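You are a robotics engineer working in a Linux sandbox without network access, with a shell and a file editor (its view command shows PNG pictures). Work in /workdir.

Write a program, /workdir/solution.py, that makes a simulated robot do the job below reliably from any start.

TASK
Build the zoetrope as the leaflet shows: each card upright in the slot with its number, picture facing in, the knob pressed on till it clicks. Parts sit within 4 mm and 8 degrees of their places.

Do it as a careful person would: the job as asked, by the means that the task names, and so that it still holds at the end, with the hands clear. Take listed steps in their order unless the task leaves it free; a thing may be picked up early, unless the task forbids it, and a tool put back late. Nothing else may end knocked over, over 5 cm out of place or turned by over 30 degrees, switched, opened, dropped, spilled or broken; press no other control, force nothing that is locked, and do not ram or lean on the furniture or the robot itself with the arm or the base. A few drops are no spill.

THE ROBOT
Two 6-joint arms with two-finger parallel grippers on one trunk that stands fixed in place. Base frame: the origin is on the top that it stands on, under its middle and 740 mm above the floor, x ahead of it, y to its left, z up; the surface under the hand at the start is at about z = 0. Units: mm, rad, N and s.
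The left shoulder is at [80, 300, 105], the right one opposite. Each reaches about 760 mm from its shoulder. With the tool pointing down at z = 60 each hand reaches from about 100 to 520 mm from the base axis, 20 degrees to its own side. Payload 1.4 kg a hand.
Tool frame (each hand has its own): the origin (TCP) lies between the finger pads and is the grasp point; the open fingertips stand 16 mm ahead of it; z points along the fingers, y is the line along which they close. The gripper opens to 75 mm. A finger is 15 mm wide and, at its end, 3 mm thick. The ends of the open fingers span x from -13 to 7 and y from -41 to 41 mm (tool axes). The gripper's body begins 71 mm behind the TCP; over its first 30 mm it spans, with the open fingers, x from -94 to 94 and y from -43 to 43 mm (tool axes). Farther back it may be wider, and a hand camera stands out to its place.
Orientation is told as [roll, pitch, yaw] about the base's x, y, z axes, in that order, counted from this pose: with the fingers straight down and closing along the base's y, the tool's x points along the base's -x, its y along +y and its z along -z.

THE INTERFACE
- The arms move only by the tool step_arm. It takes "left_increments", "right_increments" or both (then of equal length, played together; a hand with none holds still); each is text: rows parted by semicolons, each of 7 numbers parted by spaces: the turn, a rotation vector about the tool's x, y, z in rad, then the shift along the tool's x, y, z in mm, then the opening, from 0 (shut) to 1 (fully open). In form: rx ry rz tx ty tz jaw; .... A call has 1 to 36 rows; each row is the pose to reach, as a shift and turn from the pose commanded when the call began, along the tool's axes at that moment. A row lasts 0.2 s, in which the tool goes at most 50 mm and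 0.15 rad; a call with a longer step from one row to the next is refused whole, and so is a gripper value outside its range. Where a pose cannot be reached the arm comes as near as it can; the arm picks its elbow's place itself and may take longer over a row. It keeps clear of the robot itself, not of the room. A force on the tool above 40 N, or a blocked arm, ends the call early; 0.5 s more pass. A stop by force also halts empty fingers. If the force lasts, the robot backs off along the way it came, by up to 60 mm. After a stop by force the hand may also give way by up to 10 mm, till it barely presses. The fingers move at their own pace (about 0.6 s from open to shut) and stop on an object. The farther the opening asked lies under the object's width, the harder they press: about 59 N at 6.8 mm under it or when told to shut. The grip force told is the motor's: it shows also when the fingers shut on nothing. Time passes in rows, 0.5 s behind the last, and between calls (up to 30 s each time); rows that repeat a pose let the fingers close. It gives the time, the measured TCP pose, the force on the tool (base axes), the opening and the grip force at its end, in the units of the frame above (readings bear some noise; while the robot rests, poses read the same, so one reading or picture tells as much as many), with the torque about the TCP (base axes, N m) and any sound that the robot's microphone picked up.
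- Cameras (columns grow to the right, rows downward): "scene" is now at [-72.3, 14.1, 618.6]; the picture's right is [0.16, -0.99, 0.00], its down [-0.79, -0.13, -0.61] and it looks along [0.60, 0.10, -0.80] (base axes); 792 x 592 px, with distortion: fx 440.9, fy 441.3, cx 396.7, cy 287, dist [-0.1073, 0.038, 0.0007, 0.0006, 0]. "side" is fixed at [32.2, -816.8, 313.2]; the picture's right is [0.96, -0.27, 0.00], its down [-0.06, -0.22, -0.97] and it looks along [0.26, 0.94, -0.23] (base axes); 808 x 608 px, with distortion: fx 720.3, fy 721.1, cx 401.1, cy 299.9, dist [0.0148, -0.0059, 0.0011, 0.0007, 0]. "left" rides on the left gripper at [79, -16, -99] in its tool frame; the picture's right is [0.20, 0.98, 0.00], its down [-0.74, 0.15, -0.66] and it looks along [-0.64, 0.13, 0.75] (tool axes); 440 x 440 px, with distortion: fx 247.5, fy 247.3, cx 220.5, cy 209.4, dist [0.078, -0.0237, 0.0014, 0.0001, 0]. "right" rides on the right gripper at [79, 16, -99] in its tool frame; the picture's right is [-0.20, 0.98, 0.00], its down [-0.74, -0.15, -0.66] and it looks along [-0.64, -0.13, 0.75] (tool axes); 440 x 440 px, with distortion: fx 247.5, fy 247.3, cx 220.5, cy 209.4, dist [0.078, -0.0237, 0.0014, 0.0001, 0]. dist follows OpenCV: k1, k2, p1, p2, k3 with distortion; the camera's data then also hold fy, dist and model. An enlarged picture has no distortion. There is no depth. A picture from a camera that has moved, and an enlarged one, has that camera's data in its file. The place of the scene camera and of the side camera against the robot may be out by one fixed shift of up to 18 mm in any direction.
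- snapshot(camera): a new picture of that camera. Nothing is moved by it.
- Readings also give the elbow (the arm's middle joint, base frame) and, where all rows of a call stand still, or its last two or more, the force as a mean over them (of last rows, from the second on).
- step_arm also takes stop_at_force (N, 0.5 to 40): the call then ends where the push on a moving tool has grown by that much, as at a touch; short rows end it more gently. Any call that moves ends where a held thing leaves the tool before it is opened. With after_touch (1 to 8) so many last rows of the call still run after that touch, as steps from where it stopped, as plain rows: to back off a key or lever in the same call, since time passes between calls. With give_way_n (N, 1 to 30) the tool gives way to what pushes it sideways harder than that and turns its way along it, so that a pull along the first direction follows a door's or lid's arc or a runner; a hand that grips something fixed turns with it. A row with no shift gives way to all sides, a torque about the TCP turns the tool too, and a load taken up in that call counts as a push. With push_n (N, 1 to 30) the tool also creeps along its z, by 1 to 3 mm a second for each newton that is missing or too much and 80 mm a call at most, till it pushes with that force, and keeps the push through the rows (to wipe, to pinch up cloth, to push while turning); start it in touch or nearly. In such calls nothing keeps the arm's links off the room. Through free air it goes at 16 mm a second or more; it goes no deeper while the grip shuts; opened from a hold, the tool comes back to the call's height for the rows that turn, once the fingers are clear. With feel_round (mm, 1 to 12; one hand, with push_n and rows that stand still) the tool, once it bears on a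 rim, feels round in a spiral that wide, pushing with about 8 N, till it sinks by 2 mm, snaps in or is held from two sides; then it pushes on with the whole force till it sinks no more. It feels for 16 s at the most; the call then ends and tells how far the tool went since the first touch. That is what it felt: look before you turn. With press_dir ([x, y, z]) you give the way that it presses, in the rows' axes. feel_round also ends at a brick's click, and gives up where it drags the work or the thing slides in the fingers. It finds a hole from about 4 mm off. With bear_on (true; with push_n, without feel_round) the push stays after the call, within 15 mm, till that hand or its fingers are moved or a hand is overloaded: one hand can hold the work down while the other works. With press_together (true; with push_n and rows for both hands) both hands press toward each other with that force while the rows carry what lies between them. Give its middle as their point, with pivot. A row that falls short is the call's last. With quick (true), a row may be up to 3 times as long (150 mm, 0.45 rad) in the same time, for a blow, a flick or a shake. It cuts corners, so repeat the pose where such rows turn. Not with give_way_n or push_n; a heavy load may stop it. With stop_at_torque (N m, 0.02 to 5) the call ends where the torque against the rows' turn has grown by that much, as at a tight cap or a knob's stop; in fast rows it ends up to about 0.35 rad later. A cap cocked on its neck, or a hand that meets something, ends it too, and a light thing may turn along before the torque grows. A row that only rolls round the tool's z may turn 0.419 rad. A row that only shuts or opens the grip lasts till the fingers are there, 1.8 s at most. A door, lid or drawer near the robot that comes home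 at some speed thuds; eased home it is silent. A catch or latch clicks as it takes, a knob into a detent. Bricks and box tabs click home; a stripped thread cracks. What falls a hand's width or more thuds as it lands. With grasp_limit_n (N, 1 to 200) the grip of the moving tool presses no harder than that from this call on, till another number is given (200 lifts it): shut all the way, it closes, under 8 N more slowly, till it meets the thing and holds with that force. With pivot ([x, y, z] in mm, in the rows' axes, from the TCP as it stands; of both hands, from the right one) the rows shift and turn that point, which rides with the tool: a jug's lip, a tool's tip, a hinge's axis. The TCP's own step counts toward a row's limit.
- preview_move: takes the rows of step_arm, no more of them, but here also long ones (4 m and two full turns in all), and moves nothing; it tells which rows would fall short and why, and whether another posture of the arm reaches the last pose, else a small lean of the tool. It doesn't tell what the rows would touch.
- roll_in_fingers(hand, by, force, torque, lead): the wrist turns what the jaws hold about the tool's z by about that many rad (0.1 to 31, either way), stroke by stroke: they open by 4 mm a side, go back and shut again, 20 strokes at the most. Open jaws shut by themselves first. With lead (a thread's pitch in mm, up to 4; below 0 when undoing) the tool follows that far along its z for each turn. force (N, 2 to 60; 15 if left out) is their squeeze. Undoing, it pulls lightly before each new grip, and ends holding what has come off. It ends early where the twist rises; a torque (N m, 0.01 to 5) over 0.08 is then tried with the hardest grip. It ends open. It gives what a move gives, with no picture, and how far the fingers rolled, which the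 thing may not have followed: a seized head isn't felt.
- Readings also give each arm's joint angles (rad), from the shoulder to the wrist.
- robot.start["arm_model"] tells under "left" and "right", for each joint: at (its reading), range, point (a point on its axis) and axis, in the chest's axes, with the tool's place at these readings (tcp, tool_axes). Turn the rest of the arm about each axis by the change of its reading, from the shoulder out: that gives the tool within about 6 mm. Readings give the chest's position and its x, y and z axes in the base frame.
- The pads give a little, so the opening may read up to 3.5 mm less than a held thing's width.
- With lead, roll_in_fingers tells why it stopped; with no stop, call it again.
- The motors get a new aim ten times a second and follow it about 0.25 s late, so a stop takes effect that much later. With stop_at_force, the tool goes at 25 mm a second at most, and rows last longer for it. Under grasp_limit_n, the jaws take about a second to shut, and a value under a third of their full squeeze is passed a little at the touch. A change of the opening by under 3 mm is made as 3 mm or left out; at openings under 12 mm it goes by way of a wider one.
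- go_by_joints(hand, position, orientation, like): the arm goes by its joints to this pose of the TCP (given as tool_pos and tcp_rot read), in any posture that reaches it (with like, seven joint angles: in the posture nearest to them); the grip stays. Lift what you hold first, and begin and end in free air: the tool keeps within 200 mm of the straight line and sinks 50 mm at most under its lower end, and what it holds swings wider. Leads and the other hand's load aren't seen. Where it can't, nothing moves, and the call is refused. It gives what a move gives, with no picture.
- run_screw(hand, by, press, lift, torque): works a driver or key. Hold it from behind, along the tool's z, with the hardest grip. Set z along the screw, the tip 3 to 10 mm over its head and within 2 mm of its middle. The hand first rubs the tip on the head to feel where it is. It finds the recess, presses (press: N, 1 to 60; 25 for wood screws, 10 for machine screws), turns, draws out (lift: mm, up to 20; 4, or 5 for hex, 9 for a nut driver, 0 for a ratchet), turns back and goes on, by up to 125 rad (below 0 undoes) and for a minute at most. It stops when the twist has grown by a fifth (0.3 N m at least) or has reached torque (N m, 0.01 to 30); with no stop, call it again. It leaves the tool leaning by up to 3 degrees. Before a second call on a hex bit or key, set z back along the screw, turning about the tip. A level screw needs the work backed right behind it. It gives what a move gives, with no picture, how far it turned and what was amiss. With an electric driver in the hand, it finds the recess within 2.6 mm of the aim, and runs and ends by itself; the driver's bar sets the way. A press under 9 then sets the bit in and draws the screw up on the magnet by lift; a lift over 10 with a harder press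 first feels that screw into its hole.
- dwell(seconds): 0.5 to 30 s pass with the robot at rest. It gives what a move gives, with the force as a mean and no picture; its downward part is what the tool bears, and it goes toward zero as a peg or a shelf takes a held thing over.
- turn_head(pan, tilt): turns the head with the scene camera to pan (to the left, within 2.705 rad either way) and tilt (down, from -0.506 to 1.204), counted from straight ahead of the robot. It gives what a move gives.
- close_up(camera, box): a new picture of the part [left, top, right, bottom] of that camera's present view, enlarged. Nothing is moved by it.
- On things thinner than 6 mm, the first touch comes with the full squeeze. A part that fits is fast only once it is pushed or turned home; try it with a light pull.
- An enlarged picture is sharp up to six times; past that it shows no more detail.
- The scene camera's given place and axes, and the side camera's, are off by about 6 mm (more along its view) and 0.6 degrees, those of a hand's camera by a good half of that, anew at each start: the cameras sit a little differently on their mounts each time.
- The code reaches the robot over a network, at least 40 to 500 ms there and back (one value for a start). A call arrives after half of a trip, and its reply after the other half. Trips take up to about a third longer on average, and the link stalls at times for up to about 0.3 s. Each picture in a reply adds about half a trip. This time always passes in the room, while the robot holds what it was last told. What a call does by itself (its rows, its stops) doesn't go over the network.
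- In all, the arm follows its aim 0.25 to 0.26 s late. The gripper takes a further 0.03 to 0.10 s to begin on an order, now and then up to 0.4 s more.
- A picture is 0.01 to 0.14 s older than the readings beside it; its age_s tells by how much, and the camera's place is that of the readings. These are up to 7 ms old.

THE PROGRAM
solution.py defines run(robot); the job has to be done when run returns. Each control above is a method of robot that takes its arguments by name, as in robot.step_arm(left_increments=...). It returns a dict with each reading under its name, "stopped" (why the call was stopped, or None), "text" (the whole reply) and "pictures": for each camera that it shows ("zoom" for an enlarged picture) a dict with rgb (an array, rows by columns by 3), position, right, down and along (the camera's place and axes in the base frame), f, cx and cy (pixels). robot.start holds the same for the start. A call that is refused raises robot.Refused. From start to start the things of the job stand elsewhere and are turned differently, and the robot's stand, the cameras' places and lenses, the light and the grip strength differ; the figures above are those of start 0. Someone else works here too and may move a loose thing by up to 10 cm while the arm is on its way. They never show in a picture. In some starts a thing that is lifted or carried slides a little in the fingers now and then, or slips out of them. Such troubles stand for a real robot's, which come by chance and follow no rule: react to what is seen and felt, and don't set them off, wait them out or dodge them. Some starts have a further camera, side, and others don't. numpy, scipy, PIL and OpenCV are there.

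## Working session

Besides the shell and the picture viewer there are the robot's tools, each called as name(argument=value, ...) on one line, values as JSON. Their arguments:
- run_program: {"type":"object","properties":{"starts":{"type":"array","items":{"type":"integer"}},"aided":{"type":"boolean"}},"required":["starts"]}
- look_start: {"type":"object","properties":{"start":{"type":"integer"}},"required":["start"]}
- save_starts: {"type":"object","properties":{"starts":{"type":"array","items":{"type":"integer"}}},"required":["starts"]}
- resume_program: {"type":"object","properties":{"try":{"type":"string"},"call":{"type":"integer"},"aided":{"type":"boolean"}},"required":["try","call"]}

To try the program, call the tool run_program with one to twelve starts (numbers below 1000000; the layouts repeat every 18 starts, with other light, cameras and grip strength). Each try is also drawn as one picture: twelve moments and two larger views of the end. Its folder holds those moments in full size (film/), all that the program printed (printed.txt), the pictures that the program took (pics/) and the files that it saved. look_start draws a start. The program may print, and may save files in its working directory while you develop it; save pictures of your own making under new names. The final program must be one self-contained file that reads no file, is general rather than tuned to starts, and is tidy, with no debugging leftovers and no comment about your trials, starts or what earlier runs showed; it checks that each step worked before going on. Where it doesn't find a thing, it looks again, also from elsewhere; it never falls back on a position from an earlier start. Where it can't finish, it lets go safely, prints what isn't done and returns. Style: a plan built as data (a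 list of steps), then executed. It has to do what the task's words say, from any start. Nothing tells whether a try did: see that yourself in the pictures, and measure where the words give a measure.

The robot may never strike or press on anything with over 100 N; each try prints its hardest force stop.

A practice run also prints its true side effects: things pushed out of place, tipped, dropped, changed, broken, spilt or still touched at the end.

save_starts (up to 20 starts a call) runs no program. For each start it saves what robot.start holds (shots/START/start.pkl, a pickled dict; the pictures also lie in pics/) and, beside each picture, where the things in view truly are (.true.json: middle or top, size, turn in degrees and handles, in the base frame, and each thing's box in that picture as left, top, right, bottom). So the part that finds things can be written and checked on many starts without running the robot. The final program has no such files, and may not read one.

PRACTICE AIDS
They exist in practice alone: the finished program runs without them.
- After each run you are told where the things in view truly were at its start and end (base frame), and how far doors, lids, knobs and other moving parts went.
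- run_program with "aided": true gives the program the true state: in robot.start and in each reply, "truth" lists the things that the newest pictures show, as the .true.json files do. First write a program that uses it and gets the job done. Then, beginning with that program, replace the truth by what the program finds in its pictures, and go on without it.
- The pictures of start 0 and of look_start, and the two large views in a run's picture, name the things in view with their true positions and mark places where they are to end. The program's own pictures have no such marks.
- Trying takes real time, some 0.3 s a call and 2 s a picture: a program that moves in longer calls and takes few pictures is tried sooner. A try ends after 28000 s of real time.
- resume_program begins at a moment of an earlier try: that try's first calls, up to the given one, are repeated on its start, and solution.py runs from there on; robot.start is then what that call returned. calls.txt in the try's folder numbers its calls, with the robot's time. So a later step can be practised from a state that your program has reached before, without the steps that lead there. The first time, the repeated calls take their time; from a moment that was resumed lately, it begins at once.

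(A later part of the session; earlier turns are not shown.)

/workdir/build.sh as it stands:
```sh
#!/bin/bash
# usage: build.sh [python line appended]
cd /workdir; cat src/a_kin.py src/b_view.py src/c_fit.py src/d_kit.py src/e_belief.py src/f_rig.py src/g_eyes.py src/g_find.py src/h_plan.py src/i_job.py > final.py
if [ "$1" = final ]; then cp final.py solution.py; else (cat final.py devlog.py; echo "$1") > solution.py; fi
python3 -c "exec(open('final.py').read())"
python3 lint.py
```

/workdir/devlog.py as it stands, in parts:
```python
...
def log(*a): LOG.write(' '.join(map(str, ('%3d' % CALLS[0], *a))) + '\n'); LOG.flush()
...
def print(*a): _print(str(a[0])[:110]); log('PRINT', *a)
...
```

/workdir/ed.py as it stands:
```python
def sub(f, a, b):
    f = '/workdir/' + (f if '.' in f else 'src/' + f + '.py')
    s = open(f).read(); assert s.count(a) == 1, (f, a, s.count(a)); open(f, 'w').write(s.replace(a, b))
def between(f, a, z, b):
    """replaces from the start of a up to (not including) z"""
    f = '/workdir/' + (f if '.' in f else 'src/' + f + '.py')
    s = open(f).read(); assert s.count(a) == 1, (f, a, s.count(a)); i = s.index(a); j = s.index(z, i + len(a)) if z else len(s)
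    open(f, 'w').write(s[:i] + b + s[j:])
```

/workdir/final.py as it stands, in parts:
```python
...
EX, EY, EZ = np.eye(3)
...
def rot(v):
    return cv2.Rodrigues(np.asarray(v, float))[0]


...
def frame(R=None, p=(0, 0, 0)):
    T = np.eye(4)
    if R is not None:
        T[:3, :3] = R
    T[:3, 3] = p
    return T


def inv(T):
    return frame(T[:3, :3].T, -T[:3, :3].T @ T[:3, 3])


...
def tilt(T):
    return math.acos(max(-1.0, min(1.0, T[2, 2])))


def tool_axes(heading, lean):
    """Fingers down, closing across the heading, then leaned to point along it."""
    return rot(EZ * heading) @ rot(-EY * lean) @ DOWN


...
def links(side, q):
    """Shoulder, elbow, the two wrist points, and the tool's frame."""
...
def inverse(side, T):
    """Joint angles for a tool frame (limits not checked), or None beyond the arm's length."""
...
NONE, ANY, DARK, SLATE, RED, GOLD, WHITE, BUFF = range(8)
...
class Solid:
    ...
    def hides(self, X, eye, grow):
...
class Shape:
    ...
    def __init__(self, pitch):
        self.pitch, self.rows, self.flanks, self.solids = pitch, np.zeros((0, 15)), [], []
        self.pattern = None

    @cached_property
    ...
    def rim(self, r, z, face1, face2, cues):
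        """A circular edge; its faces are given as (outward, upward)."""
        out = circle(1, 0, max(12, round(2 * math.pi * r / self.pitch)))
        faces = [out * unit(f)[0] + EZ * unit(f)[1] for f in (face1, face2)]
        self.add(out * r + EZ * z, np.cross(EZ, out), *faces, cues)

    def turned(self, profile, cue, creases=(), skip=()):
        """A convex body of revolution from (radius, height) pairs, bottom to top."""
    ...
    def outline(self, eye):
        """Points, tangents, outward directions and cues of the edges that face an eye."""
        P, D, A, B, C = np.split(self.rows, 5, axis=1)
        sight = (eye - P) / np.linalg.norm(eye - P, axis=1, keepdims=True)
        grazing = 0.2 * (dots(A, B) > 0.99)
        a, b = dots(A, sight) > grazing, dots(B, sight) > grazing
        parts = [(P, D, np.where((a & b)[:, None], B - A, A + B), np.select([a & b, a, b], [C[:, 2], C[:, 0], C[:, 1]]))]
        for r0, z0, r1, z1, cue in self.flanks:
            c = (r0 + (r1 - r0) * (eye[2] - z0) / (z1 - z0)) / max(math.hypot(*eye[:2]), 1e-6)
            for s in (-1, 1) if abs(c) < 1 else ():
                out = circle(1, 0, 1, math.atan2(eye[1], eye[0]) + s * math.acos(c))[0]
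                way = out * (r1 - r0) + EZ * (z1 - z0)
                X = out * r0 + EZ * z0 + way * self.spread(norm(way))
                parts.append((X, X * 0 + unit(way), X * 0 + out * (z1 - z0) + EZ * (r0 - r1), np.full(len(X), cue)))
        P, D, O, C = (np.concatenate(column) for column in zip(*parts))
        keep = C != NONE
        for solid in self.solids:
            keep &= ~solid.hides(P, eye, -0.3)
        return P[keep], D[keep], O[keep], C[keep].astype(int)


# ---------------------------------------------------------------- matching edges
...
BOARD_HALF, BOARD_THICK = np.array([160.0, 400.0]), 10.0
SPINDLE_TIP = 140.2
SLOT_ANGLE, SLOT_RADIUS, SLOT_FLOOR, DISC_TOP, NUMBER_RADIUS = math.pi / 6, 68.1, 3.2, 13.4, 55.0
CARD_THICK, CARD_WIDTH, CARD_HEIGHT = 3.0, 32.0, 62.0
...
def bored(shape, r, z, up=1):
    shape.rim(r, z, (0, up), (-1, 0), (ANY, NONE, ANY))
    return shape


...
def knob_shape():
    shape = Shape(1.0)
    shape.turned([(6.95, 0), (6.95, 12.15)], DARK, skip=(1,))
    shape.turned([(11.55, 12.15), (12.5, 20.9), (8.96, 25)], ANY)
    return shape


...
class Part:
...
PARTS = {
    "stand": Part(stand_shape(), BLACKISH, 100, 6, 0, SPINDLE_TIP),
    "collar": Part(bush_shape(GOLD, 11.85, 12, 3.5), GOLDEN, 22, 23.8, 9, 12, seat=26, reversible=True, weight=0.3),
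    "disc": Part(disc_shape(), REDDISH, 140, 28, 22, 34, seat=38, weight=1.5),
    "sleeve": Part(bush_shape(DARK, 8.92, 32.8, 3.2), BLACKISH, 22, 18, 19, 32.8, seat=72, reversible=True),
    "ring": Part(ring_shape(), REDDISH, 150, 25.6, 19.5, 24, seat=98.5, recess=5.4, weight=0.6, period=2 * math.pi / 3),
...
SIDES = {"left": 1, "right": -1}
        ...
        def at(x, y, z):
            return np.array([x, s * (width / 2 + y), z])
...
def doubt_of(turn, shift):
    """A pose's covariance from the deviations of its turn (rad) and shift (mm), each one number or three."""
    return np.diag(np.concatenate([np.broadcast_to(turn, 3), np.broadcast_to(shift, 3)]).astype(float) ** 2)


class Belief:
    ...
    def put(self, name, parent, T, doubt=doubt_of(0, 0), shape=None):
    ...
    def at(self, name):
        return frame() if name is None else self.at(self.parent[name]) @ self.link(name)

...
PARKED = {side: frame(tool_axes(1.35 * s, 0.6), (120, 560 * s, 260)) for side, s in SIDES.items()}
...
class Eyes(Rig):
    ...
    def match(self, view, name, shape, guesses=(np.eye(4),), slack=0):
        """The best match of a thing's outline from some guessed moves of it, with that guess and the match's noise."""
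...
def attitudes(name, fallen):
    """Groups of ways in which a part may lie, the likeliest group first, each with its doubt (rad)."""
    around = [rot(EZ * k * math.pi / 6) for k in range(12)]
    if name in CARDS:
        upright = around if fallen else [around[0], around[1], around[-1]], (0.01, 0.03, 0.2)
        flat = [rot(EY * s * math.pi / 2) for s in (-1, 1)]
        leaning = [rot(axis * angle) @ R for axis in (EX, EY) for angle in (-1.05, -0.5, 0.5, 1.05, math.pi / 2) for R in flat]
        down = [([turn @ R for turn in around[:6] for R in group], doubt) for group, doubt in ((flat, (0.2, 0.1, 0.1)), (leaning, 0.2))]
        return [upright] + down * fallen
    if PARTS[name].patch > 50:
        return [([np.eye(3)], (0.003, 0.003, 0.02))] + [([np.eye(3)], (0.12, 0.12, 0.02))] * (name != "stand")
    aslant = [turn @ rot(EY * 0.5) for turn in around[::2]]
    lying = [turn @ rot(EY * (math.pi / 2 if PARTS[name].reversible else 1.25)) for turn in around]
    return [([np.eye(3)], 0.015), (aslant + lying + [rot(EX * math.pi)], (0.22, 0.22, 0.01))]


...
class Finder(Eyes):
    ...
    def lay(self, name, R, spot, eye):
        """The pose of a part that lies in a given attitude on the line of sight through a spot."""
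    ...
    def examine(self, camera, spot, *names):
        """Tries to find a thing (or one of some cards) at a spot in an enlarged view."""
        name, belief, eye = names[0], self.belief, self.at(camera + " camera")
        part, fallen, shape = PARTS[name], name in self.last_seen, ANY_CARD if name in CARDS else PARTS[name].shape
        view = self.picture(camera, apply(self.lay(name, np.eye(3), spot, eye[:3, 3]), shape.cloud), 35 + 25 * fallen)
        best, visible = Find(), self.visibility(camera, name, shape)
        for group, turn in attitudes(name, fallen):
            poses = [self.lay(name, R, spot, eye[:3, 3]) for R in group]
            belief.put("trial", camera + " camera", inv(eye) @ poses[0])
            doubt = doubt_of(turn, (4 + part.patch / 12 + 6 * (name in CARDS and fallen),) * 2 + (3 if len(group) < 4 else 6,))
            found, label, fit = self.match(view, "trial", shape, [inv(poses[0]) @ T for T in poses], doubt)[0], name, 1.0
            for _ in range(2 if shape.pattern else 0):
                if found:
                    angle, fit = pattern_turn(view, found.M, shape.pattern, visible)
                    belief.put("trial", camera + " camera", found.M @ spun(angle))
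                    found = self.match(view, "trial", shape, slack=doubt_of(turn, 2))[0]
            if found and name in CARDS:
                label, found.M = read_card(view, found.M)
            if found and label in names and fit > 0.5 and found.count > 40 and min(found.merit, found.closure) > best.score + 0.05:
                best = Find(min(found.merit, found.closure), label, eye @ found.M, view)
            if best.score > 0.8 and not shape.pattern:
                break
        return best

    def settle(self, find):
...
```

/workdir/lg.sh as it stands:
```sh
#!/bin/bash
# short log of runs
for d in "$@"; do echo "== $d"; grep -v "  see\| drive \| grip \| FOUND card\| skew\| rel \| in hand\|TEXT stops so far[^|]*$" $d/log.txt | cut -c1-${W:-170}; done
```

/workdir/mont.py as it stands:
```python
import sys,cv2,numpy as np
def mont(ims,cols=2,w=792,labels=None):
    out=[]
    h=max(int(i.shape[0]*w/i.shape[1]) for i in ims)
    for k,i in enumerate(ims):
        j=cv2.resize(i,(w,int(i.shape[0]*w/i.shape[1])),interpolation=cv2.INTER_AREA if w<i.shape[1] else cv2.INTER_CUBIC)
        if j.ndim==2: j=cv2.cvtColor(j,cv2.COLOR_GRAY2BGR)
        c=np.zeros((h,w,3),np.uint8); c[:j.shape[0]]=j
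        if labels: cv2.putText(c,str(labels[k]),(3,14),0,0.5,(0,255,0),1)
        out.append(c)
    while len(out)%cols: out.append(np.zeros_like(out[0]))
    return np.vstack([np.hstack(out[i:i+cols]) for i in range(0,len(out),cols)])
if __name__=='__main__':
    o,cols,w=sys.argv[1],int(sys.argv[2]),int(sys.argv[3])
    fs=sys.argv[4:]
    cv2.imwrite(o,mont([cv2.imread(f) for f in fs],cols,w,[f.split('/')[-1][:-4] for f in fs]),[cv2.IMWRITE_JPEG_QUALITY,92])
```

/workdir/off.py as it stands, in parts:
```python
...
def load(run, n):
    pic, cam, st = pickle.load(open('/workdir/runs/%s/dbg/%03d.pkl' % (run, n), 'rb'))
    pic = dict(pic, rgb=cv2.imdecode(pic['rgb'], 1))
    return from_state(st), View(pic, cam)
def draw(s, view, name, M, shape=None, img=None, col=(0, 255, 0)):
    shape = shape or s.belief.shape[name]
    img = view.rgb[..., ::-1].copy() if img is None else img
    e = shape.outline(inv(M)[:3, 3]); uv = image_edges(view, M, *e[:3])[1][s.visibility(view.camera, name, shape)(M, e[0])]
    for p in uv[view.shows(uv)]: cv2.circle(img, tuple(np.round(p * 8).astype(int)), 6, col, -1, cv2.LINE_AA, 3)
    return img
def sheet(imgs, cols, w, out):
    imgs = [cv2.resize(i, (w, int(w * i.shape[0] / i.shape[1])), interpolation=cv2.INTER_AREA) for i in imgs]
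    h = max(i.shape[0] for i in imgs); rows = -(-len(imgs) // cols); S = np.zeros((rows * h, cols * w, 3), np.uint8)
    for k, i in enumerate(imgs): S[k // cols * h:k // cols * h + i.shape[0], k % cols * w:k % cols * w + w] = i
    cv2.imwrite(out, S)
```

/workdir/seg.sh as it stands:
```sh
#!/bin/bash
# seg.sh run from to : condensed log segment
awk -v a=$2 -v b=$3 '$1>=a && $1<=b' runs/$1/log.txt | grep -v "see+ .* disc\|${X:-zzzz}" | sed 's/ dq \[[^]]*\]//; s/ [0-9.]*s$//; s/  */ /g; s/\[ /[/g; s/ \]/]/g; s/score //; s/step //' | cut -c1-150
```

```bash
cd /workdir && cp -r src bak/src_023 && cat pic.sh ov2.py lint.py && ./pic.sh 023_start10 4 400 1755 1774 1780 1782 1812 1840 1867 && grep -n "knob" runs/023_start10/log.txt | grep -v "  see" | head -40; python3 - <<'E'
import json,glob
for k in range(18):
    f=glob.glob(f'/workdir/shots/{k}/**/*scene*.true.json',recursive=True)
    d=json.load(open(f[0]))
    d=d if isinstance(d,list) else d.get('things',d)
    print(k,[ (t['name'],[round(v) for v in t['centre']],t.get('tilt')) for t in d if any(w in t['name'] for w in ('knob','washer'))])
E
```

```text
#!/bin/bash
# pic.sh run cols width n n n ...
R=$1; C=$2; W=$3; shift 3; rm -f v/m.png; python3 mont.py v/m.png $C $W $(for n in "$@"; do f=$(printf "runs/$R/dbg/%03d.jpg" $n); [ -f $f ] && echo $f; done)
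# ov2.py run width cols n:cam:name ... : re-run sight offline on the newest picture of that camera up to call n, cropped overlay
from off import *
run, w, cols = sys.argv[1], int(sys.argv[2]), int(sys.argv[3]); imgs = []
pics = sorted(int(os.path.basename(p)[:-4]) for p in glob.glob(f'runs/{run}/dbg/*.pkl'))
for a in sys.argv[4:]:
    n, cam, name = a.split(':'); name = 'card ' + name if name.isdigit() else name
    for p in [p for p in pics if p <= int(n)][::-1]:
        s, v = load(run, p)
        if v.camera[0] == cam: break
    base = 'disc' if s.belief.parent.get('disc') == 'stand' and name in CARDS else 'stand'
    s.sight(v, base); shape = PARTS[name].shape; s.belief.shape[name] = shape
    m = s.match(v, name, shape)[0]; M0 = s.belief.between(v.camera + ' camera', name)[0]; ok = s.sight(v, name)
    M = s.belief.between(v.camera + ' camera', name)[0]
    uv = v.pixels(apply(M, shape.cloud)); c = (uv.min(0) + uv.max(0)) / 2; h = np.ptp(uv, axis=0).max() * float(os.environ.get('Z', 0.7)) + 4
    k = w / (2 * h); A = np.array([[k, 0, -(c[0] - h) * k], [0, k, -(c[1] - h) * k]])
    img = cv2.warpAffine(v.rgb[..., ::-1], A, (w, w), flags=cv2.INTER_CUBIC); img = (255 * (img / 255.) ** 0.7).astype(np.uint8)
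    e = shape.outline(inv(M)[:3, 3]); q = image_edges(v, M, *e[:3])[1][s.visibility(v.camera, name, shape)(M, e[0])]
    for q in q @ A[:, :2].T + A[:, 2]: cv2.circle(img, tuple(np.round(q * 8).astype(int)), 7, (0, 255, 0) if ok else (255, 0, 255), -1, cv2.LINE_AA, 3)
    cv2.putText(img, '%d %s %.2f n%d' % (p, name, m.score if m else 0, m.count if m else 0), (3, 14), 0, 0.5, (255, 255, 0)); imgs.append(img)
    print(a, p, show(inv(M0) @ M))
sheet(imgs, cols, w, 'v/m.png')
import ast, builtins, symtable, collections
src = open('/workdir/final.py').read(); tree = ast.parse(src); top = symtable.symtable(src, 'f', 'exec')
defined = {s.get_name() for s in top.get_symbols() if s.is_assigned() or s.is_imported() or s.is_namespace()} | set(dir(builtins)); used = collections.Counter()
def walk(t):
    for s in t.get_symbols():
        if s.is_global() and s.is_referenced():
            used[s.get_name()] += 1
            if s.get_name() not in defined: print('undefined', s.get_name(), t.get_name())
    for c in t.get_children(): walk(c)
walk(top)
names = collections.Counter(n.id for n in ast.walk(tree) if isinstance(n, ast.Name) and isinstance(n.ctx, ast.Load))
for n in defined - set(dir(builtins)):
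    if not names[n] and n != 'run': print('unused global', n)
attrs = {n.name for n in ast.walk(tree) if isinstance(n, ast.FunctionDef)} | {n.attr for n in ast.walk(tree) if isinstance(n, ast.Attribute) and isinstance(n.ctx, ast.Store)}
attrs |= {n.target.id for n in ast.walk(tree) if isinstance(n, ast.AnnAssign)} | {'PLAY', 'DRIFT'}
loads = collections.Counter(n.attr for n in ast.walk(tree) if isinstance(n, ast.Attribute))
for n in ast.walk(tree):
    if isinstance(n, ast.Attribute) and isinstance(n.value, ast.Name) and n.value.id == 'self' and n.attr not in attrs: print('no attr', n.attr, n.lineno)
    if isinstance(n, ast.FunctionDef):
        if not loads[n.name] and not names[n.name] and not n.name.startswith('__') and n.name != 'run': print('unused', n.name)
        st = {m.id for m in ast.walk(n) if isinstance(m, ast.Name) and isinstance(m.ctx, ast.Store)} | {a.arg for a in n.args.args}
        ld = {m.id for m in ast.walk(n) if isinstance(m, ast.Name) and isinstance(m.ctx, ast.Load)}
        for v in st - ld - {'_', 'self'}: print('unused local', n.name, v)
print(len(src.splitlines()), 'lines; longest', max(map(len, src.splitlines())))
138: 65 FOUND knob [153.5 343.7   4.9] tilt 21 yaw 60
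4202:1753 PICK knob left  cost 27.8 lean 40 at [144.9 343.4  -6. ] q [ 0.3 -0.3  2.5  1.2  0.3  1.8] to [359.7 228.  140.7] [-0.2 -0.3  2.   0.8 -0.1  0. ]
4207:1755 PRINT press the knob on till it clicks: the knob is not where it was
4239:1774 REFOUND knob [145.8 346.8   5.8] tilt 23 yaw 59
4241:1777 PICK knob left  cost 23.1 lean 15 at [144.9 342.   -5.7] q [ 0.9 -0.3  2.6  1.1 -0.1  0.5] to [359.7 228.  140.7] [-0.2  0.1  1.5  1.3 -0.1  0. ]
4251:1782 PRINT press the knob on till it clicks: the knob is not where it was
4285:1804 REFOUND knob [145.5 347.3   8.6] tilt 30 yaw 61
4287:1807 PICK knob left  cost 13.1 lean 15 at [143.6 341.4  -2.3] q [ 0.9 -0.2  2.5  1.1 -0.2  0.3] to [359.8 227.8 140.7] [-0.2  0.1  1.5  1.3 -0.1  0. ]
4297:1812 PRINT press the knob on till it clicks: the knob is not where it was
4329:1833 REFOUND knob [147.9 346.1   5.9] tilt 24 yaw 59
4331:1836 PICK knob left  cost 26.9 lean 35 at [147.3 341.   -5.5] q [ 0.5 -0.3  2.5  1.2  0.2  1.6] to [360.1 227.2 140.7] [-0.2 -0.2  1.9  0.9 -0.1  0. ]
4337:1840 PRINT press the knob on till it clicks: the knob is not where it was
4369:1860 REFOUND knob [148.1 346.    6.2] tilt 23 yaw 59
4371:1863 PICK knob left  cost 31.5 lean 40 at [147.4 341.1  -5.3] q [ 0.4 -0.3  2.5  1.2  0.3  1.8] to [360.5 226.7 140.8] [-0.2 -0.3  2.   0.8 -0.1  0. ]
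4377:1867 PRINT press the knob on till it clicks: the knob is not where it was
4411:1888 REFOUND knob [150.4 343.4   8.3] tilt 59 yaw 92
4413:1891 PRINT press the knob on till it clicks: the knob lies where no hand can take it
4444:1911 REFOUND knob [149.1 345.5   6. ] tilt 24 yaw 60
4446:1914 PICK knob left  cost 34.4 lean 30 at [148.4 340.4  -5.5] q [ 0.6 -0.3  2.5  1.2  0.2  1.5] to [361.2 225.6 140.8] [-0.2 -0.2  1.8  1.  -0.1  0. ]
4452:1918 PRINT press the knob on till it clicks: the knob is not where it was
4485:1938 REFOUND knob [149.8 345.6   5.2] tilt 22 yaw 61
4487:1941 PICK knob left  cost 36.2 lean 20 at [149.  341.1  -6.4] q [ 0.8 -0.3  2.5  1.2  0.1  1.4] to [361.4 225.2 140.8] [-0.2  0.   1.6  1.2 -0.1  0. ]
4493:1945 PRINT press the knob on till it clicks: the knob is not where it was
4496:1947 PRINT Not done: press the knob on till it clicks; check the finished zoetrope
0 []
1 []
2 []
3 []
4 []
5 []
6 []
7 []
8 []
9 []
10 []
11 []
12 []
13 []
14 []
15 []
16 []
17 []
```

View /workdir/v/m.png

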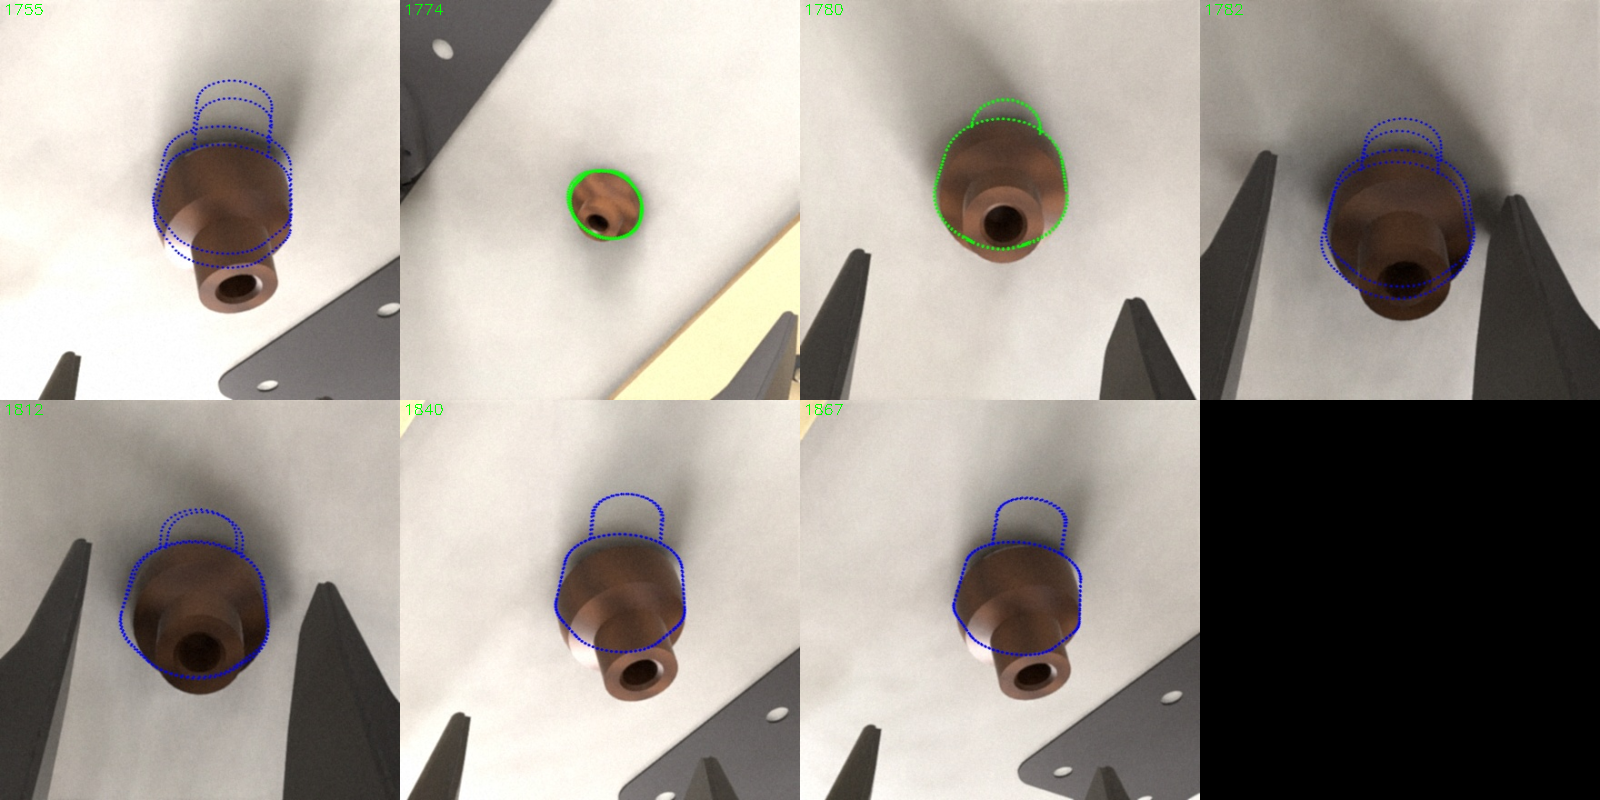

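```bash
cd /workdir && cat > e1.py <<'E'
from ed import *
sub('d_kit', '''    shape.turned([(6.95, 0), (6.95, 12.15)], DARK, skip=(1,))
    shape.turned([(11.55, 12.15), (12.5, 20.9), (8.96, 25)], ANY)
    return shape
''', '''    shape.turned([(STEM / 2, 0), (STEM / 2, 12.15)], DARK, skip=(0, 1))
    shape.rim(STEM / 2, 0, (0, -1), (1, 0), (ANY, DARK, NONE))
    shape.turned([(11.55, 12.15), (12.5, 20.9), (8.96, 25)], ANY)
    return bored(shape, 3.6, 0, -1)
''')
sub('d_kit', 'SPINDLE_TIP = 140.2\n', 'SPINDLE_TIP, STEM = 140.2, 13.9\n')
E
python3 e1.py; ./build.sh ""; cat > t70.py <<'E'
from off import *
run='023_start10'; imgs=[]
for n in (63,64,65,1755,1774,1780,1782,1812,1840,1867,1804,1833):
    try: s,v=load(run,n)
    except Exception as e: print(n,e); continue
    shape=PARTS['knob'].shape
    s.belief.shape.pop('knob',None)
    eye=s.at(v.camera+' camera')
    spot=np.array([146,344,10.])
    res=[]
    for tag,group,turn in [('up',[np.eye(3)],0.015),('over',[rot(EX*math.pi)],0.03),('else',attitudes('knob',False)[1][0][:-1],(0.22,0.22,0.01))]:
        poses=[s.lay('knob',R,spot,eye[:3,3]) for R in group]
        s.belief.put('trial',v.camera+' camera',inv(eye)@poses[0])
        m=s.match(v,'trial',shape,[inv(poses[0])@T for T in poses],doubt_of(turn,(6,6,3 if len(group)<4 else 6)))[0]
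        res.append((tag,m))
    print(n,v.camera,[(t,m and ('%.2f %.2f %.2f n%d'%(m.score,m.merit,m.closure,m.count))) for t,m in res])
    m=res[1][1]
    imgs.append(draw(s,v,'trial',m.M,shape) if m else v.rgb[...,::-1].copy())
sheet(imgs,4,400,'v/m.png')
E
python3 t70.py
```

```text
2411 lines; longest 152
63 [Errno 2] No such file or directory: '/workdir/runs/023_start10/dbg/063.pkl'
64 left [('up', '0.84 0.81 0.82 n108'), ('over', '0.71 0.70 0.72 n150'), ('else', '0.86 0.85 0.85 n99')]
65 left [('up', '0.48 0.46 0.45 n109'), ('over', '0.65 0.65 0.66 n153'), ('else', '0.66 0.64 0.57 n114')]
1755 left [('up', '0.23 0.22 0.20 n128'), ('over', '0.65 0.65 0.62 n156'), ('else', '0.42 0.41 0.37 n103')]
1774 left [('up', '0.61 0.59 0.55 n109'), ('over', '0.71 0.71 0.72 n152'), ('else', '0.79 0.78 0.76 n79')]
1780 left [('up', '0.55 0.52 0.46 n96'), ('over', '0.58 0.58 0.57 n159'), ('else', '0.72 0.71 0.64 n96')]
1782 left [('up', '0.33 0.32 0.30 n107'), ('over', '0.46 0.45 0.44 n150'), ('else', '0.50 0.48 0.47 n106')]
1812 left [('up', '0.25 0.25 0.21 n96'), ('over', '0.49 0.49 0.48 n151'), ('else', '0.49 0.48 0.44 n113')]
1840 left [('up', '0.24 0.23 0.23 n123'), ('over', '0.64 0.64 0.60 n148'), ('else', '0.37 0.36 0.31 n102')]
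1867 left [('up', '0.30 0.29 0.29 n127'), ('over', '0.64 0.64 0.62 n155'), ('else', '0.47 0.46 0.44 n105')]
1804 left [('up', '0.63 0.60 0.56 n109'), ('over', '0.71 0.71 0.72 n150'), ('else', '0.81 0.80 0.80 n79')]
1833 left [('up', '0.60 0.57 0.55 n108'), ('over', '0.73 0.72 0.73 n151'), ('else', '0.76 0.74 0.71 n114')]
```

View /workdir/v/m.png

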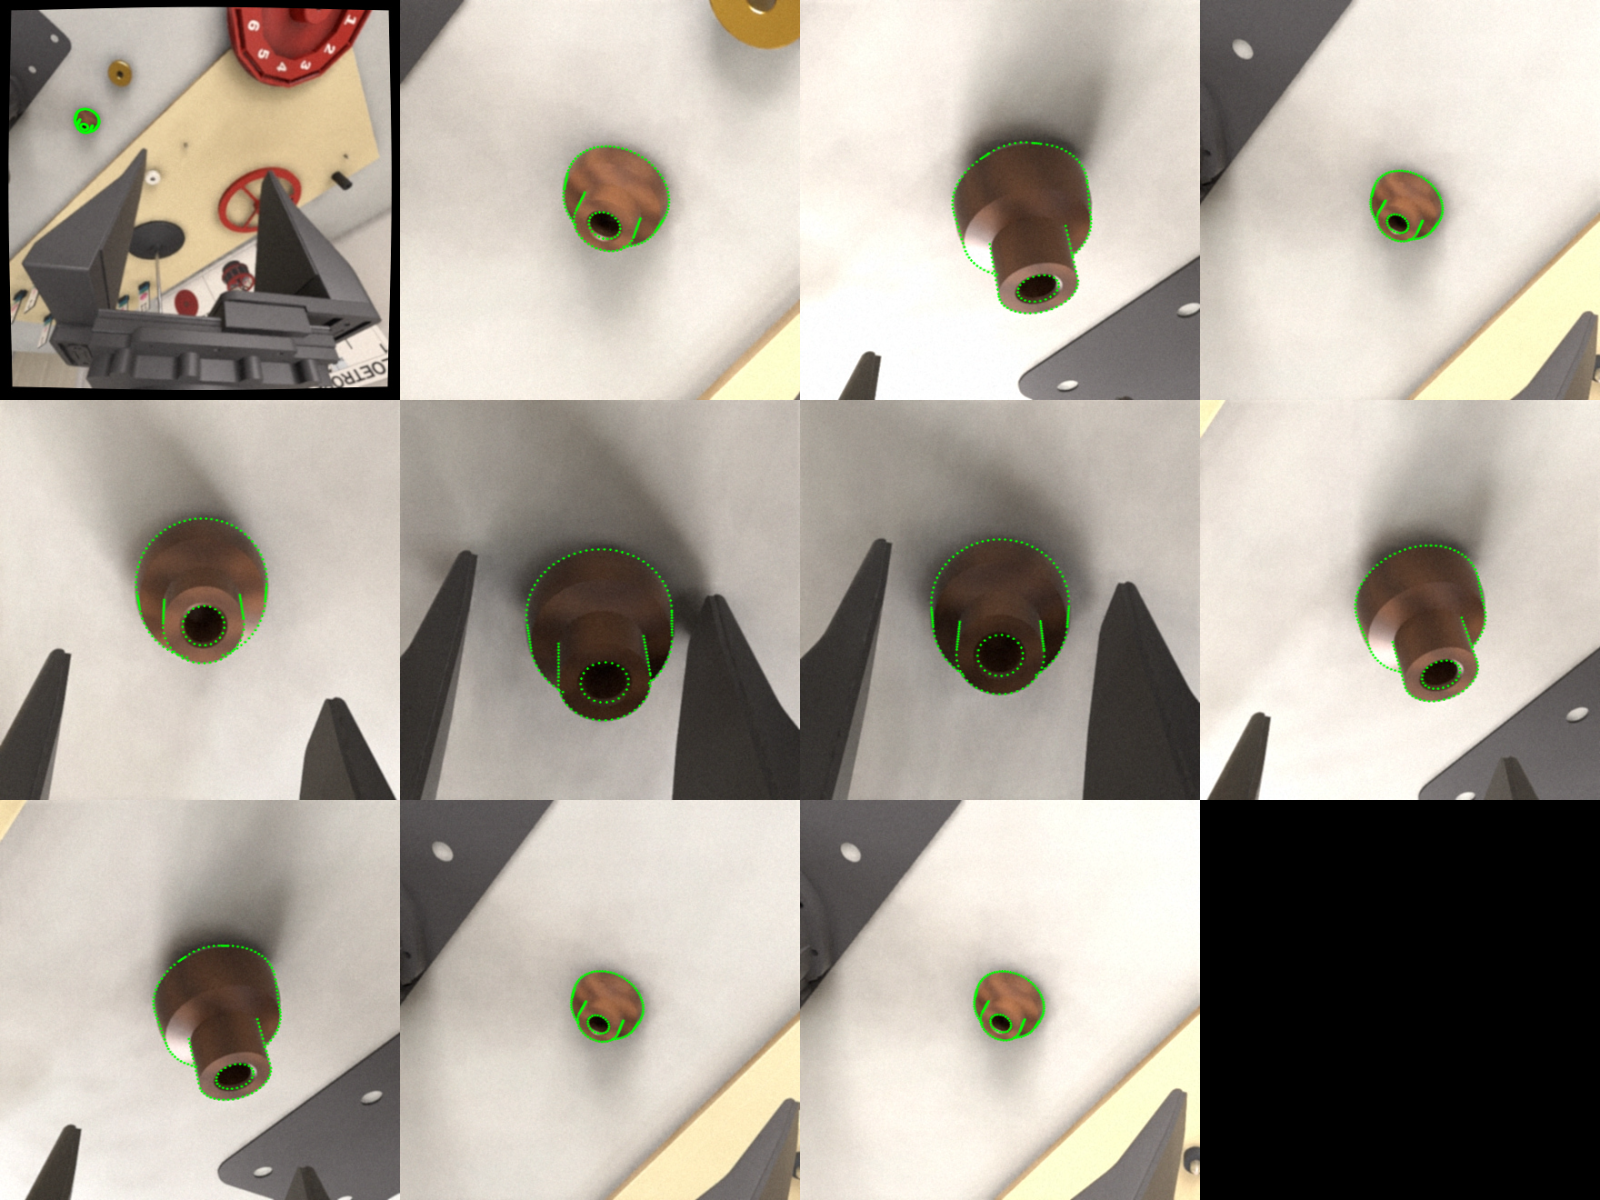

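```bash
cd /workdir && cat > e1.py <<'E'
from ed import *
sub('b_view', '''        self.pattern = None
''', '''        self.pattern = None         # points on circles round the axis, and how pale the part looks there
        self.backdrops = []         # solids against which the part's own dark edges don't show
''')
sub('b_view', '''            keep &= ~solid.hides(P, eye, -0.3)
''', '''            keep &= ~solid.hides(P, eye, -0.3)
        for solid in self.backdrops:
            keep &= (C != DARK) | ~solid.hides(P, 2 * P - eye, 0)
''')
sub('d_kit', '''    return bored(shape, 3.6, 0, -1)
''', '''    shape.backdrops = shape.solids[1:]
    return bored(shape, 3.5, 0, -1)
''')
sub('g_find', '''    return [([np.eye(3)], 0.015), (aslant + lying + [rot(EX * math.pi)], (0.22, 0.22, 0.01))]
''', '''    return [([rot(EX * math.pi)], 0.015)] * (not PARTS[name].reversible) + [([np.eye(3)], 0.015), (aslant + lying, (0.22, 0.22, 0.01))]
''')
sub('g_find', '''    """Groups of ways in which a part may lie, the likeliest group first, each with its doubt (rad)."""''',
 '''    """Groups of ways in which a part may lie, each with its doubt (rad). Of two that fit alike, the earlier one counts."""''')
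sub('g_find', '''            if best.score > 0.8 and not shape.pattern:
                break
        return best
''', '''        return best
''')
sub('g_find', '''        for group, turn in attitudes(name, fallen):
''', '''        for group, turn in attitudes(name, fallen):
            if best.score > 0.8 and len(group) > 1:
                break
''')
E
python3 e1.py; ./build.sh ""; sed -i "s/attitudes('knob',False)\[1\]\[0\]\[:-1\]/attitudes('knob',False)[2][0]/" t70.py; python3 t70.py
cat > t71.py <<'E'
from off import *
import re
imgs=[]
for d in sorted(glob.glob('runs/0[12]*_start*')):
    if not os.path.exists(d+'/log.txt'): continue
    run=os.path.basename(d)
    for l in open(d+'/log.txt'):
        m=re.match(r'\s*(\d+) FOUND knob \[([^\]]*)\] tilt (\d+)',l)
        if m:
            n=int(m[1]); spot=np.array(m[2].split(),float)
            try: s,v=load(run,n)
            except Exception as e: break
            s.last_seen={}; s.picture=lambda *a,**k: v; s.belief.shape.pop('knob',None)
            try: f=s.examine(v.camera,spot,'knob')
            except Exception as e: print(run,e); break
            print(run,v.camera,spot,m[3],'->','%.2f'%f.score, f.name and round(math.degrees(tilt(f.pose))))
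            break
E
python3 t71.py
```

```text
2415 lines; longest 152
63 [Errno 2] No such file or directory: '/workdir/runs/023_start10/dbg/063.pkl'
64 left [('up', '0.84 0.81 0.82 n108'), ('over', '0.87 0.86 0.88 n125'), ('else', '0.86 0.85 0.85 n99')]
65 left [('up', '0.48 0.46 0.45 n109'), ('over', '0.82 0.81 0.82 n128'), ('else', '0.66 0.64 0.57 n114')]
1755 left [('up', '0.23 0.22 0.20 n128'), ('over', '0.66 0.66 0.64 n141'), ('else', '0.42 0.41 0.37 n103')]
1774 left [('up', '0.61 0.59 0.55 n109'), ('over', '0.88 0.88 0.88 n128'), ('else', '0.79 0.78 0.76 n79')]
1780 left [('up', '0.55 0.52 0.46 n96'), ('over', '0.66 0.66 0.64 n134'), ('else', '0.72 0.71 0.64 n96')]
1782 left [('up', '0.33 0.32 0.30 n107'), ('over', '0.52 0.52 0.48 n125'), ('else', '0.50 0.48 0.47 n106')]
1812 left [('up', '0.25 0.25 0.21 n96'), ('over', '0.59 0.59 0.55 n127'), ('else', '0.49 0.48 0.44 n113')]
1840 left [('up', '0.24 0.23 0.23 n123'), ('over', '0.66 0.66 0.62 n131'), ('else', '0.37 0.36 0.31 n102')]
1867 left [('up', '0.30 0.29 0.29 n127'), ('over', '0.68 0.67 0.65 n141'), ('else', '0.47 0.46 0.44 n105')]
1804 left [('up', '0.63 0.60 0.56 n109'), ('over', '0.88 0.87 0.87 n126'), ('else', '0.81 0.80 0.80 n79')]
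1833 left [('up', '0.60 0.57 0.55 n108'), ('over', '0.90 0.90 0.90 n126'), ('else', '0.76 0.74 0.71 n114')]
013_start1 scene [208.4 149.5  25. ] 0 -> 0.92 0
013_start2 scene [254.4 298.8  22.3] 0 -> 0.86 1
013_start4 scene [162.7  82.4  12.5] 0 -> 0.93 0
014_start11 scene [173.2  59.3  12.1] 0 -> 0.80 1
014_start4 scene [162.7  82.5  12.5] 0 -> 0.94 0
015_start10 left [153.  343.9   5. ] 23 -> 0.81 179
015_start11 scene [172.8  59.5  12.1] 0 -> 0.80 1
015_start4 scene [162.7  82.5  12.5] 0 -> 0.94 0
015_start6 scene [ 119.  -148.8    9.4] 70 -> 0.84 70
016_start24 scene [ 121.  -151.2    9.8] 70 -> 0.81 70
016_start28 left [149.9 345.4   4.6] 21 -> 0.85 179
016_start30 scene [142.1 102.4  12.3] 0 -> 0.93 0
016_start31 scene [ 87.1 101.7  12.5] 0 -> 0.96 1
017_start0 scene [255.4  84.   22.1] 0 -> 0.92 0
017_start1 scene [208.9 149.9  23.3] 0 -> 0.92 0
017_start10 left [153.2 344.1   5. ] 21 -> 0.81 179
017_start3 scene [162.9 196.1  12.1] 0 -> 0.91 0
019_start5 scene [185.3 132.1  12.3] 0 -> 0.85 0
020_start41 scene [186.2 125.2  12.1] 0 -> 0.85 0
020_start43 scene [172.7 292.5  12.1] 0 -> 0.90 1
020_start44 scene [179.2 140.   12.6] 0 -> 0.69 0
020_start45 scene [198.3  97.1  23.5] 0 -> 0.89 1
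021_start0 scene [255.3  84.1  22.1] 0 -> 0.92 0
021_start10 left [150.3 346.1   6.9] 27 -> 0.78 179
021_start13 scene [ 89.1 105.7  12.3] 0 -> 0.96 1
021_start6 scene [ 118.7 -148.4    9.7] 70 -> 0.84 70
023_start0 scene [255.4  84.1  22.1] 0 -> 0.92 0
023_start10 left [153.5 343.7   4.9] 21 -> 0.80 179
023_start13 scene [ 89.1 105.8  12.3] 0 -> 0.97 1
023_start6 scene [ 118.9 -148.2    9.7] 70 -> 0.84 70
```

```bash
cd /workdir && W=200 ./lg.sh runs/023_start13 | grep -v SAVED | tail -48; grep -h -A14 "PICK card.*edges" runs/023_start*/log.txt | grep " grip " | head -30
```

```text
884 DROPPING card 12 11 24
885 PRINT stand card 12 in its slot: the card 12 is not in the fingers
909 REFOUND card 12 [ 258.3 -148.3   42. ] tilt 0 yaw -60 picture card [-1.7 -2.3  1. ] 0 -150.0
911 PICK card 12 right  cost 5.4 lean 15 at [ 258.3 -148.3   11. ] q [ 0.7 -0.2  2.2  0.8 -0.  -0.1] to [277.9 -82.1  52. ] [ 0.8  0.1  1.8  1.2 -0.2 -1.2]
940 REFOUND card 2 [  80.2 -112.5    2.7] tilt 89 yaw -90 picture card [-3.8  0.5  0.7] 90 120.0
944 CLOSER card 2 [  80.9 -113.1    2.1] tilt 90 yaw -56 picture card [-3.1 -0.1  0.1] 90 120.0
944 PICK card 2 left edges cost 10.5 lean 90 at [  54.  -128.4    2.1] q [-1.6  0.7  1.2  1.2 -0.1 -1. ] to [  54.  -128.4   62.1] [-1.6  0.7  1.   1.4 -0.1 -1. ]
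953 MEET card 2 ('right', np.float64(12.1), '[334.6 170.6 244.2] r[ 29.3 -92.8  71.6]') 1s
956 TEXT left hand out of reach, approached as far as the arm can: row 2 (row 2: the arm would meet the other arm; short by 24.0 mm and 0.052 rad) ['stopped', 'text', 'left hand out of reach, approach
956 PRINT see that all the cards stand in their slots: the left arm stopped: out of reach
957 REFUSED go_by_joints it found no way there; nothing moved
960 SKEW card 6 0.82 [-0.   0.1 -0.4] r[0.5 4.5 0.4]
960 MEET card 2 ('right', np.float64(12.1), '[334.6 170.6 244.2] r[ 29.3 -92.8  71.6]') 1s
961 TEXT left hand out of reach, approached as far as the arm can: row 1 (row 1: the arm would meet the other arm; short by 19.0 mm and 0.017 rad) ['stopped', 'text', 'left hand out of reach, approach
961 PRINT see that all the cards stand in their slots: the left arm stopped: out of reach
962 REFUSED go_by_joints it found no way there; nothing moved
965 SKEW card 6 0.82 [-0.   0.2 -0.4] r[0.5 4.5 0.4]
965 MEET card 2 ('right', np.float64(12.1), '[334.6 170.6 244.2] r[ 29.3 -92.8  71.6]') 1s
966 TEXT left hand out of reach, approached as far as the arm can: row 1 (row 1: the arm would meet the other arm; short by 19.0 mm and 0.017 rad) ['stopped', 'text', 'left hand out of reach, approach
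966 PRINT see that all the cards stand in their slots: the left arm stopped: out of reach
967 REFUSED go_by_joints it found no way there; nothing moved
970 SKEW card 6 0.82 [-0.   0.2 -0.3] r[0.5 4.5 0.4]
970 MEET card 2 ('right', np.float64(12.1), '[334.6 170.6 244.2] r[ 29.3 -92.8  71.6]') 1s
971 TEXT left hand out of reach, approached as far as the arm can: row 1 (row 1: the arm would meet the other arm; short by 20.0 mm and 0.017 rad) ['stopped', 'text', 'left hand out of reach, approach
971 PRINT see that all the cards stand in their slots: the left arm stopped: out of reach
972 REFUSED go_by_joints it found no way there; nothing moved
975 SKEW card 6 0.83 [-0.   0.2 -0.3] r[0.5 4.5 0.4]
975 MEET card 2 ('right', np.float64(12.1), '[334.6 170.6 244.2] r[ 29.3 -92.8  71.6]') 1s
976 TEXT left hand out of reach, approached as far as the arm can: row 1 (row 1: the arm would meet the other arm; short by 18.0 mm and 0.017 rad) ['stopped', 'text', 'left hand out of reach, approach
976 PRINT see that all the cards stand in their slots: the left arm stopped: out of reach
977 REFUSED go_by_joints it found no way there; nothing moved
980 SKEW card 6 0.83 [-0.   0.2 -0.3] r[0.5 4.5 0.4]
980 MEET card 2 ('right', np.float64(12.1), '[334.6 170.6 244.2] r[ 29.3 -92.8  71.6]') 1s
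981 TEXT left hand out of reach, approached as far as the arm can: row 1 (row 1: the arm would meet the other arm; short by 19.0 mm and 0.017 rad) ['stopped', 'text', 'left hand out of reach, approach
981 PRINT see that all the cards stand in their slots: the left arm stopped: out of reach
982 REFUSED go_by_joints it found no way there; nothing moved
985 SKEW card 6 0.83 [-0.   0.2 -0.3] r[0.5 4.5 0.4]
985 MEET card 2 ('right', np.float64(12.1), '[334.6 170.6 244.2] r[ 29.3 -92.8  71.6]') 1s
986 TEXT left hand out of reach, approached as far as the arm can: row 1 (row 1: the arm would meet the other arm; short by 18.0 mm and 0.017 rad) ['stopped', 'text', 'left hand out of reach, approach
986 PRINT see that all the cards stand in their slots: the left arm stopped: out of reach
987 REFUSED go_by_joints it found no way there; nothing moved
990 SKEW card 6 0.83 [-0.   0.2 -0.3] r[0.5 4.5 0.4]
990 MEET card 2 ('right', np.float64(12.1), '[334.6 170.6 244.2] r[ 29.3 -92.8  71.6]') 1s
991 TEXT left hand out of reach, approached as far as the arm can: row 1 (row 1: the arm would meet the other arm; short by 18.0 mm and 0.017 rad) ['stopped', 'text', 'left hand out of reach, approach
991 PRINT see that all the cards stand in their slots: the left arm stopped: out of reach
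992 REFUSED go_by_joints it found no way there; nothing moved
1000 PRINT Not done: see that all the cards stand in their slots; put the ring on the spindle; put the washer on the spindle; press the knob on till it clicks; check the finished zoetrope
1002 END
234  grip left 0 -> 31.6 7.0
581  grip right 0 -> 31.6 7.5
783  grip left 0 -> 31.2 11.9
1475  grip right 0 -> 31.4 6.6
292  grip right 0 -> 31.2 9.7
345  grip left 0 -> 33.5 4.9
382  grip right 0 -> 36.3 5.3
383  grip right 49.3 -> 49.1 0.1
463  grip right 0 -> 31.6 7.2
717  grip right 0 -> 31.6 6.6
835  grip left 0 -> 31.2 10.6
951  grip left 0 -> 31.6 7.0
365  grip right 0 -> 31.2 11.5
621  grip right 0 -> 31.6 6.1
```

```bash
cd /workdir && W=170 ./lg.sh runs/023_start13 | grep -v SAVED | grep -n "card 2" | head -20; ./seg.sh 023_start13 950 957 | grep -v see; python3 - <<'E'
from off import *
for side in SIDES:
    q=inverse(side,PARKED[side]); print(q,[p for p in links(side,q)[:4]])
for y,z,lean in ((560,260,.6),(620,260,.6),(660,220,.6),(600,220,.3),(640,200,.3)):
    q=inverse('left',frame(tool_axes(1.35,lean),(120+(y-560)*.23,y,z))); print(y,z,lean,q,[p for p in links('left',q)[:4]])
E
```

```text
24:249 PICK card 2 right  cost 8.4 lean 10 at [ 206.3 -227.6   10.4] q [ 0.4 -0.4  2.4  1.3 -0.2 -1.9] to [250.5  12.6  51. ] [1.  0.4 1.4 1.1 0.  0. ]
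25:257 DROPPING card 2 20 34
26:259 PRINT stand card 2 in its slot: the card 2 is not in the fingers
27:281 REFOUND card 2 [202.9 -85.3  11.4] tilt 90 yaw -122 picture card [-1.1 -0.3 -0.6] 90 -94.0
28:284 CLOSER card 2 [202.8 -85.6  11.6] tilt 90 yaw -115 picture card [-1.2 -0.6 -0.4] 90 -94.0
29:284 PICK card 2 right edges cost 10.1 lean 66 at [233.7 -87.7  11.8] q [ 1.4 -0.1  2.4  0.7 -0.4  1.7] to [233.7 -87.7  71.8] [ 1.4 -0.2  2.3  0.9 -0.4  1.7]
30:294 MEET card 2 None 0s
31:302 PICK card 2 right edges cost 5.5 lean 90 at [  53.8 -127.3    3.3] q [ 1.4 -0.2  2.4  0.9  0.  -0.8] to [  53.8 -127.3   63.3] [ 1.4 -0.2  2.2  1.1  0.  -0.8]
32:315 PRINT stand card 2 in its slot: the card 2 was missed
33:332 REFOUND card 2 [  79.9 -108.9    2.3] tilt 90 yaw -163 picture card [-4.1  4.1  0.3] 90 120.0
34:336 CLOSER card 2 [  81.7 -112.2    1.8] tilt 90 yaw -50 picture card [-2.3  0.8 -0.2] 90 120.0
35:338 PICK card 2 left edges cost 7.6 lean 78 at [  54.7 -127.4    1.9] q [-1.5  0.6  1.4  1.  -0.2 -1.1] to [  54.7 -127.4   61.9] [-1.5  0.6  1.2  1.2 -0.2 -1.1]
36:347 MEET card 2 ('right', np.float64(10.7), '[248.8 143.1 126.6] r[ -7.6 -80.5  39.1]') 1s
37:356 PRINT stand card 2 in its slot: the card 2 is not where it was
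38:365 REFOUND card 2 [  80.8 -113.4    2.5] tilt 89 yaw -88 picture card [-3.2 -0.4  0.5] 90 120.0
40:366 PICK card 2 left edges cost 7.6 lean 78 at [  53.9 -128.8    2.2] q [-1.5  0.6  1.4  1.  -0.2 -1. ] to [  53.9 -128.8   62.2] [-1.5  0.6  1.2  1.3 -0.2 -1. ]
42:369 PRINT stand card 2 in its slot: the left arm stopped: out of reach
43:373 PICK card 2 right edges cost 8.2 lean 78 at [  54.1 -128.2    2.3] q [ 1.2 -0.   2.3  0.9  0.2 -0.7] to [  54.1 -128.2   62.3] [ 1.2 -0.1  2.2  1.2  0.2 -0.7]
44:382 PRINT stand card 2 in its slot: the card 2 was missed
90:940 REFOUND card 2 [  80.2 -112.5    2.7] tilt 89 yaw -90 picture card [-3.8  0.5  0.7] 90 120.0
950 drive left by [-0.9 -0.7 -4.2] short [-0.8 -1. -3.4] F [-0.9, -4.1, 7.6] w 41.7
951 grip left 0 -> 31.6 7.0
952 drive left by [0.8 0.7 30.] short [-1.1 -1.9 3.2] F [-0.3, 0.1, -2.2] w 31.6
953 in hand [-1.9 0.2 -0.7] r[0.6 -0.1 0.]
953 MEET card 2 ('right', np.float64(12.1), '[334.6 170.6 244.2] r[29.3 -92.8 71.6]')
955 drive right by [-138.9 -346.8 85.1] short [1.3 -3.6 3.2] F [0.8, -2.1, 3.1] w 74.5
956 TEXT left hand out of reach, approached as far as the arm can: row 2 (row 2: the arm would meet the other arm; short by 24.0 mm and 0.052 rad) ['s
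957 REFUSED go_by_joints it found no way there; nothing moved
[ 1.3 -0.3  1.6  1.2  0.   0. ] [array([ 64.5, 319.5, 105. ]), array([ 48.2, 249.3, 359. ]), array([ 97.9, 463.1, 483.1]), array([107.4, 503.8, 422.1])]
[-1.3 -0.3  1.6  1.2 -0.  -0. ] [array([  64.5, -319.5,  105. ]), array([  48.2, -249.3,  359. ]), array([  97.9, -463.1,  483.1]), array([ 107.4, -503.8,  422.1])]
560 260 0.6 [ 1.3 -0.3  1.6  1.2  0.   0. ] [array([ 64.5, 319.5, 105. ]), array([ 48.2, 249.3, 359. ]), array([ 97.9, 463.1, 483.1]), array([107.4, 503.8, 422.1])]
620 260 0.6 [ 1.3 -0.1  1.4  1.2  0.   0. ] [array([ 64.5, 319.5, 105. ]), array([ 61. , 304.2, 368.5]), array([111.8, 523.1, 483.1]), array([121.2, 563.8, 422.1])]
660 220 0.6 [1.3 0.  1.5 1.  0.  0. ] [array([ 64.5, 319.5, 105. ]), array([ 66.6, 328.3, 368.8]), array([121. , 563.1, 443.1]), array([130.4, 603.8, 382.1])]
600 220 0.3 [1.3 0.1 1.3 1.4 0.  0. ] [array([ 64.5, 319.5, 105. ]), array([ 70.2, 344. , 367.8]), array([122.7, 571.8, 462.5]), array([127.6, 593.1, 391.8])]
640 200 0.3 [1.3 0.2 1.3 1.4 0.  0. ] [array([ 64.5, 319.5, 105. ]), array([ 78.2, 378.9, 361.9]), array([131.9, 611.8, 442.5]), array([136.8, 633.1, 371.8])]
```

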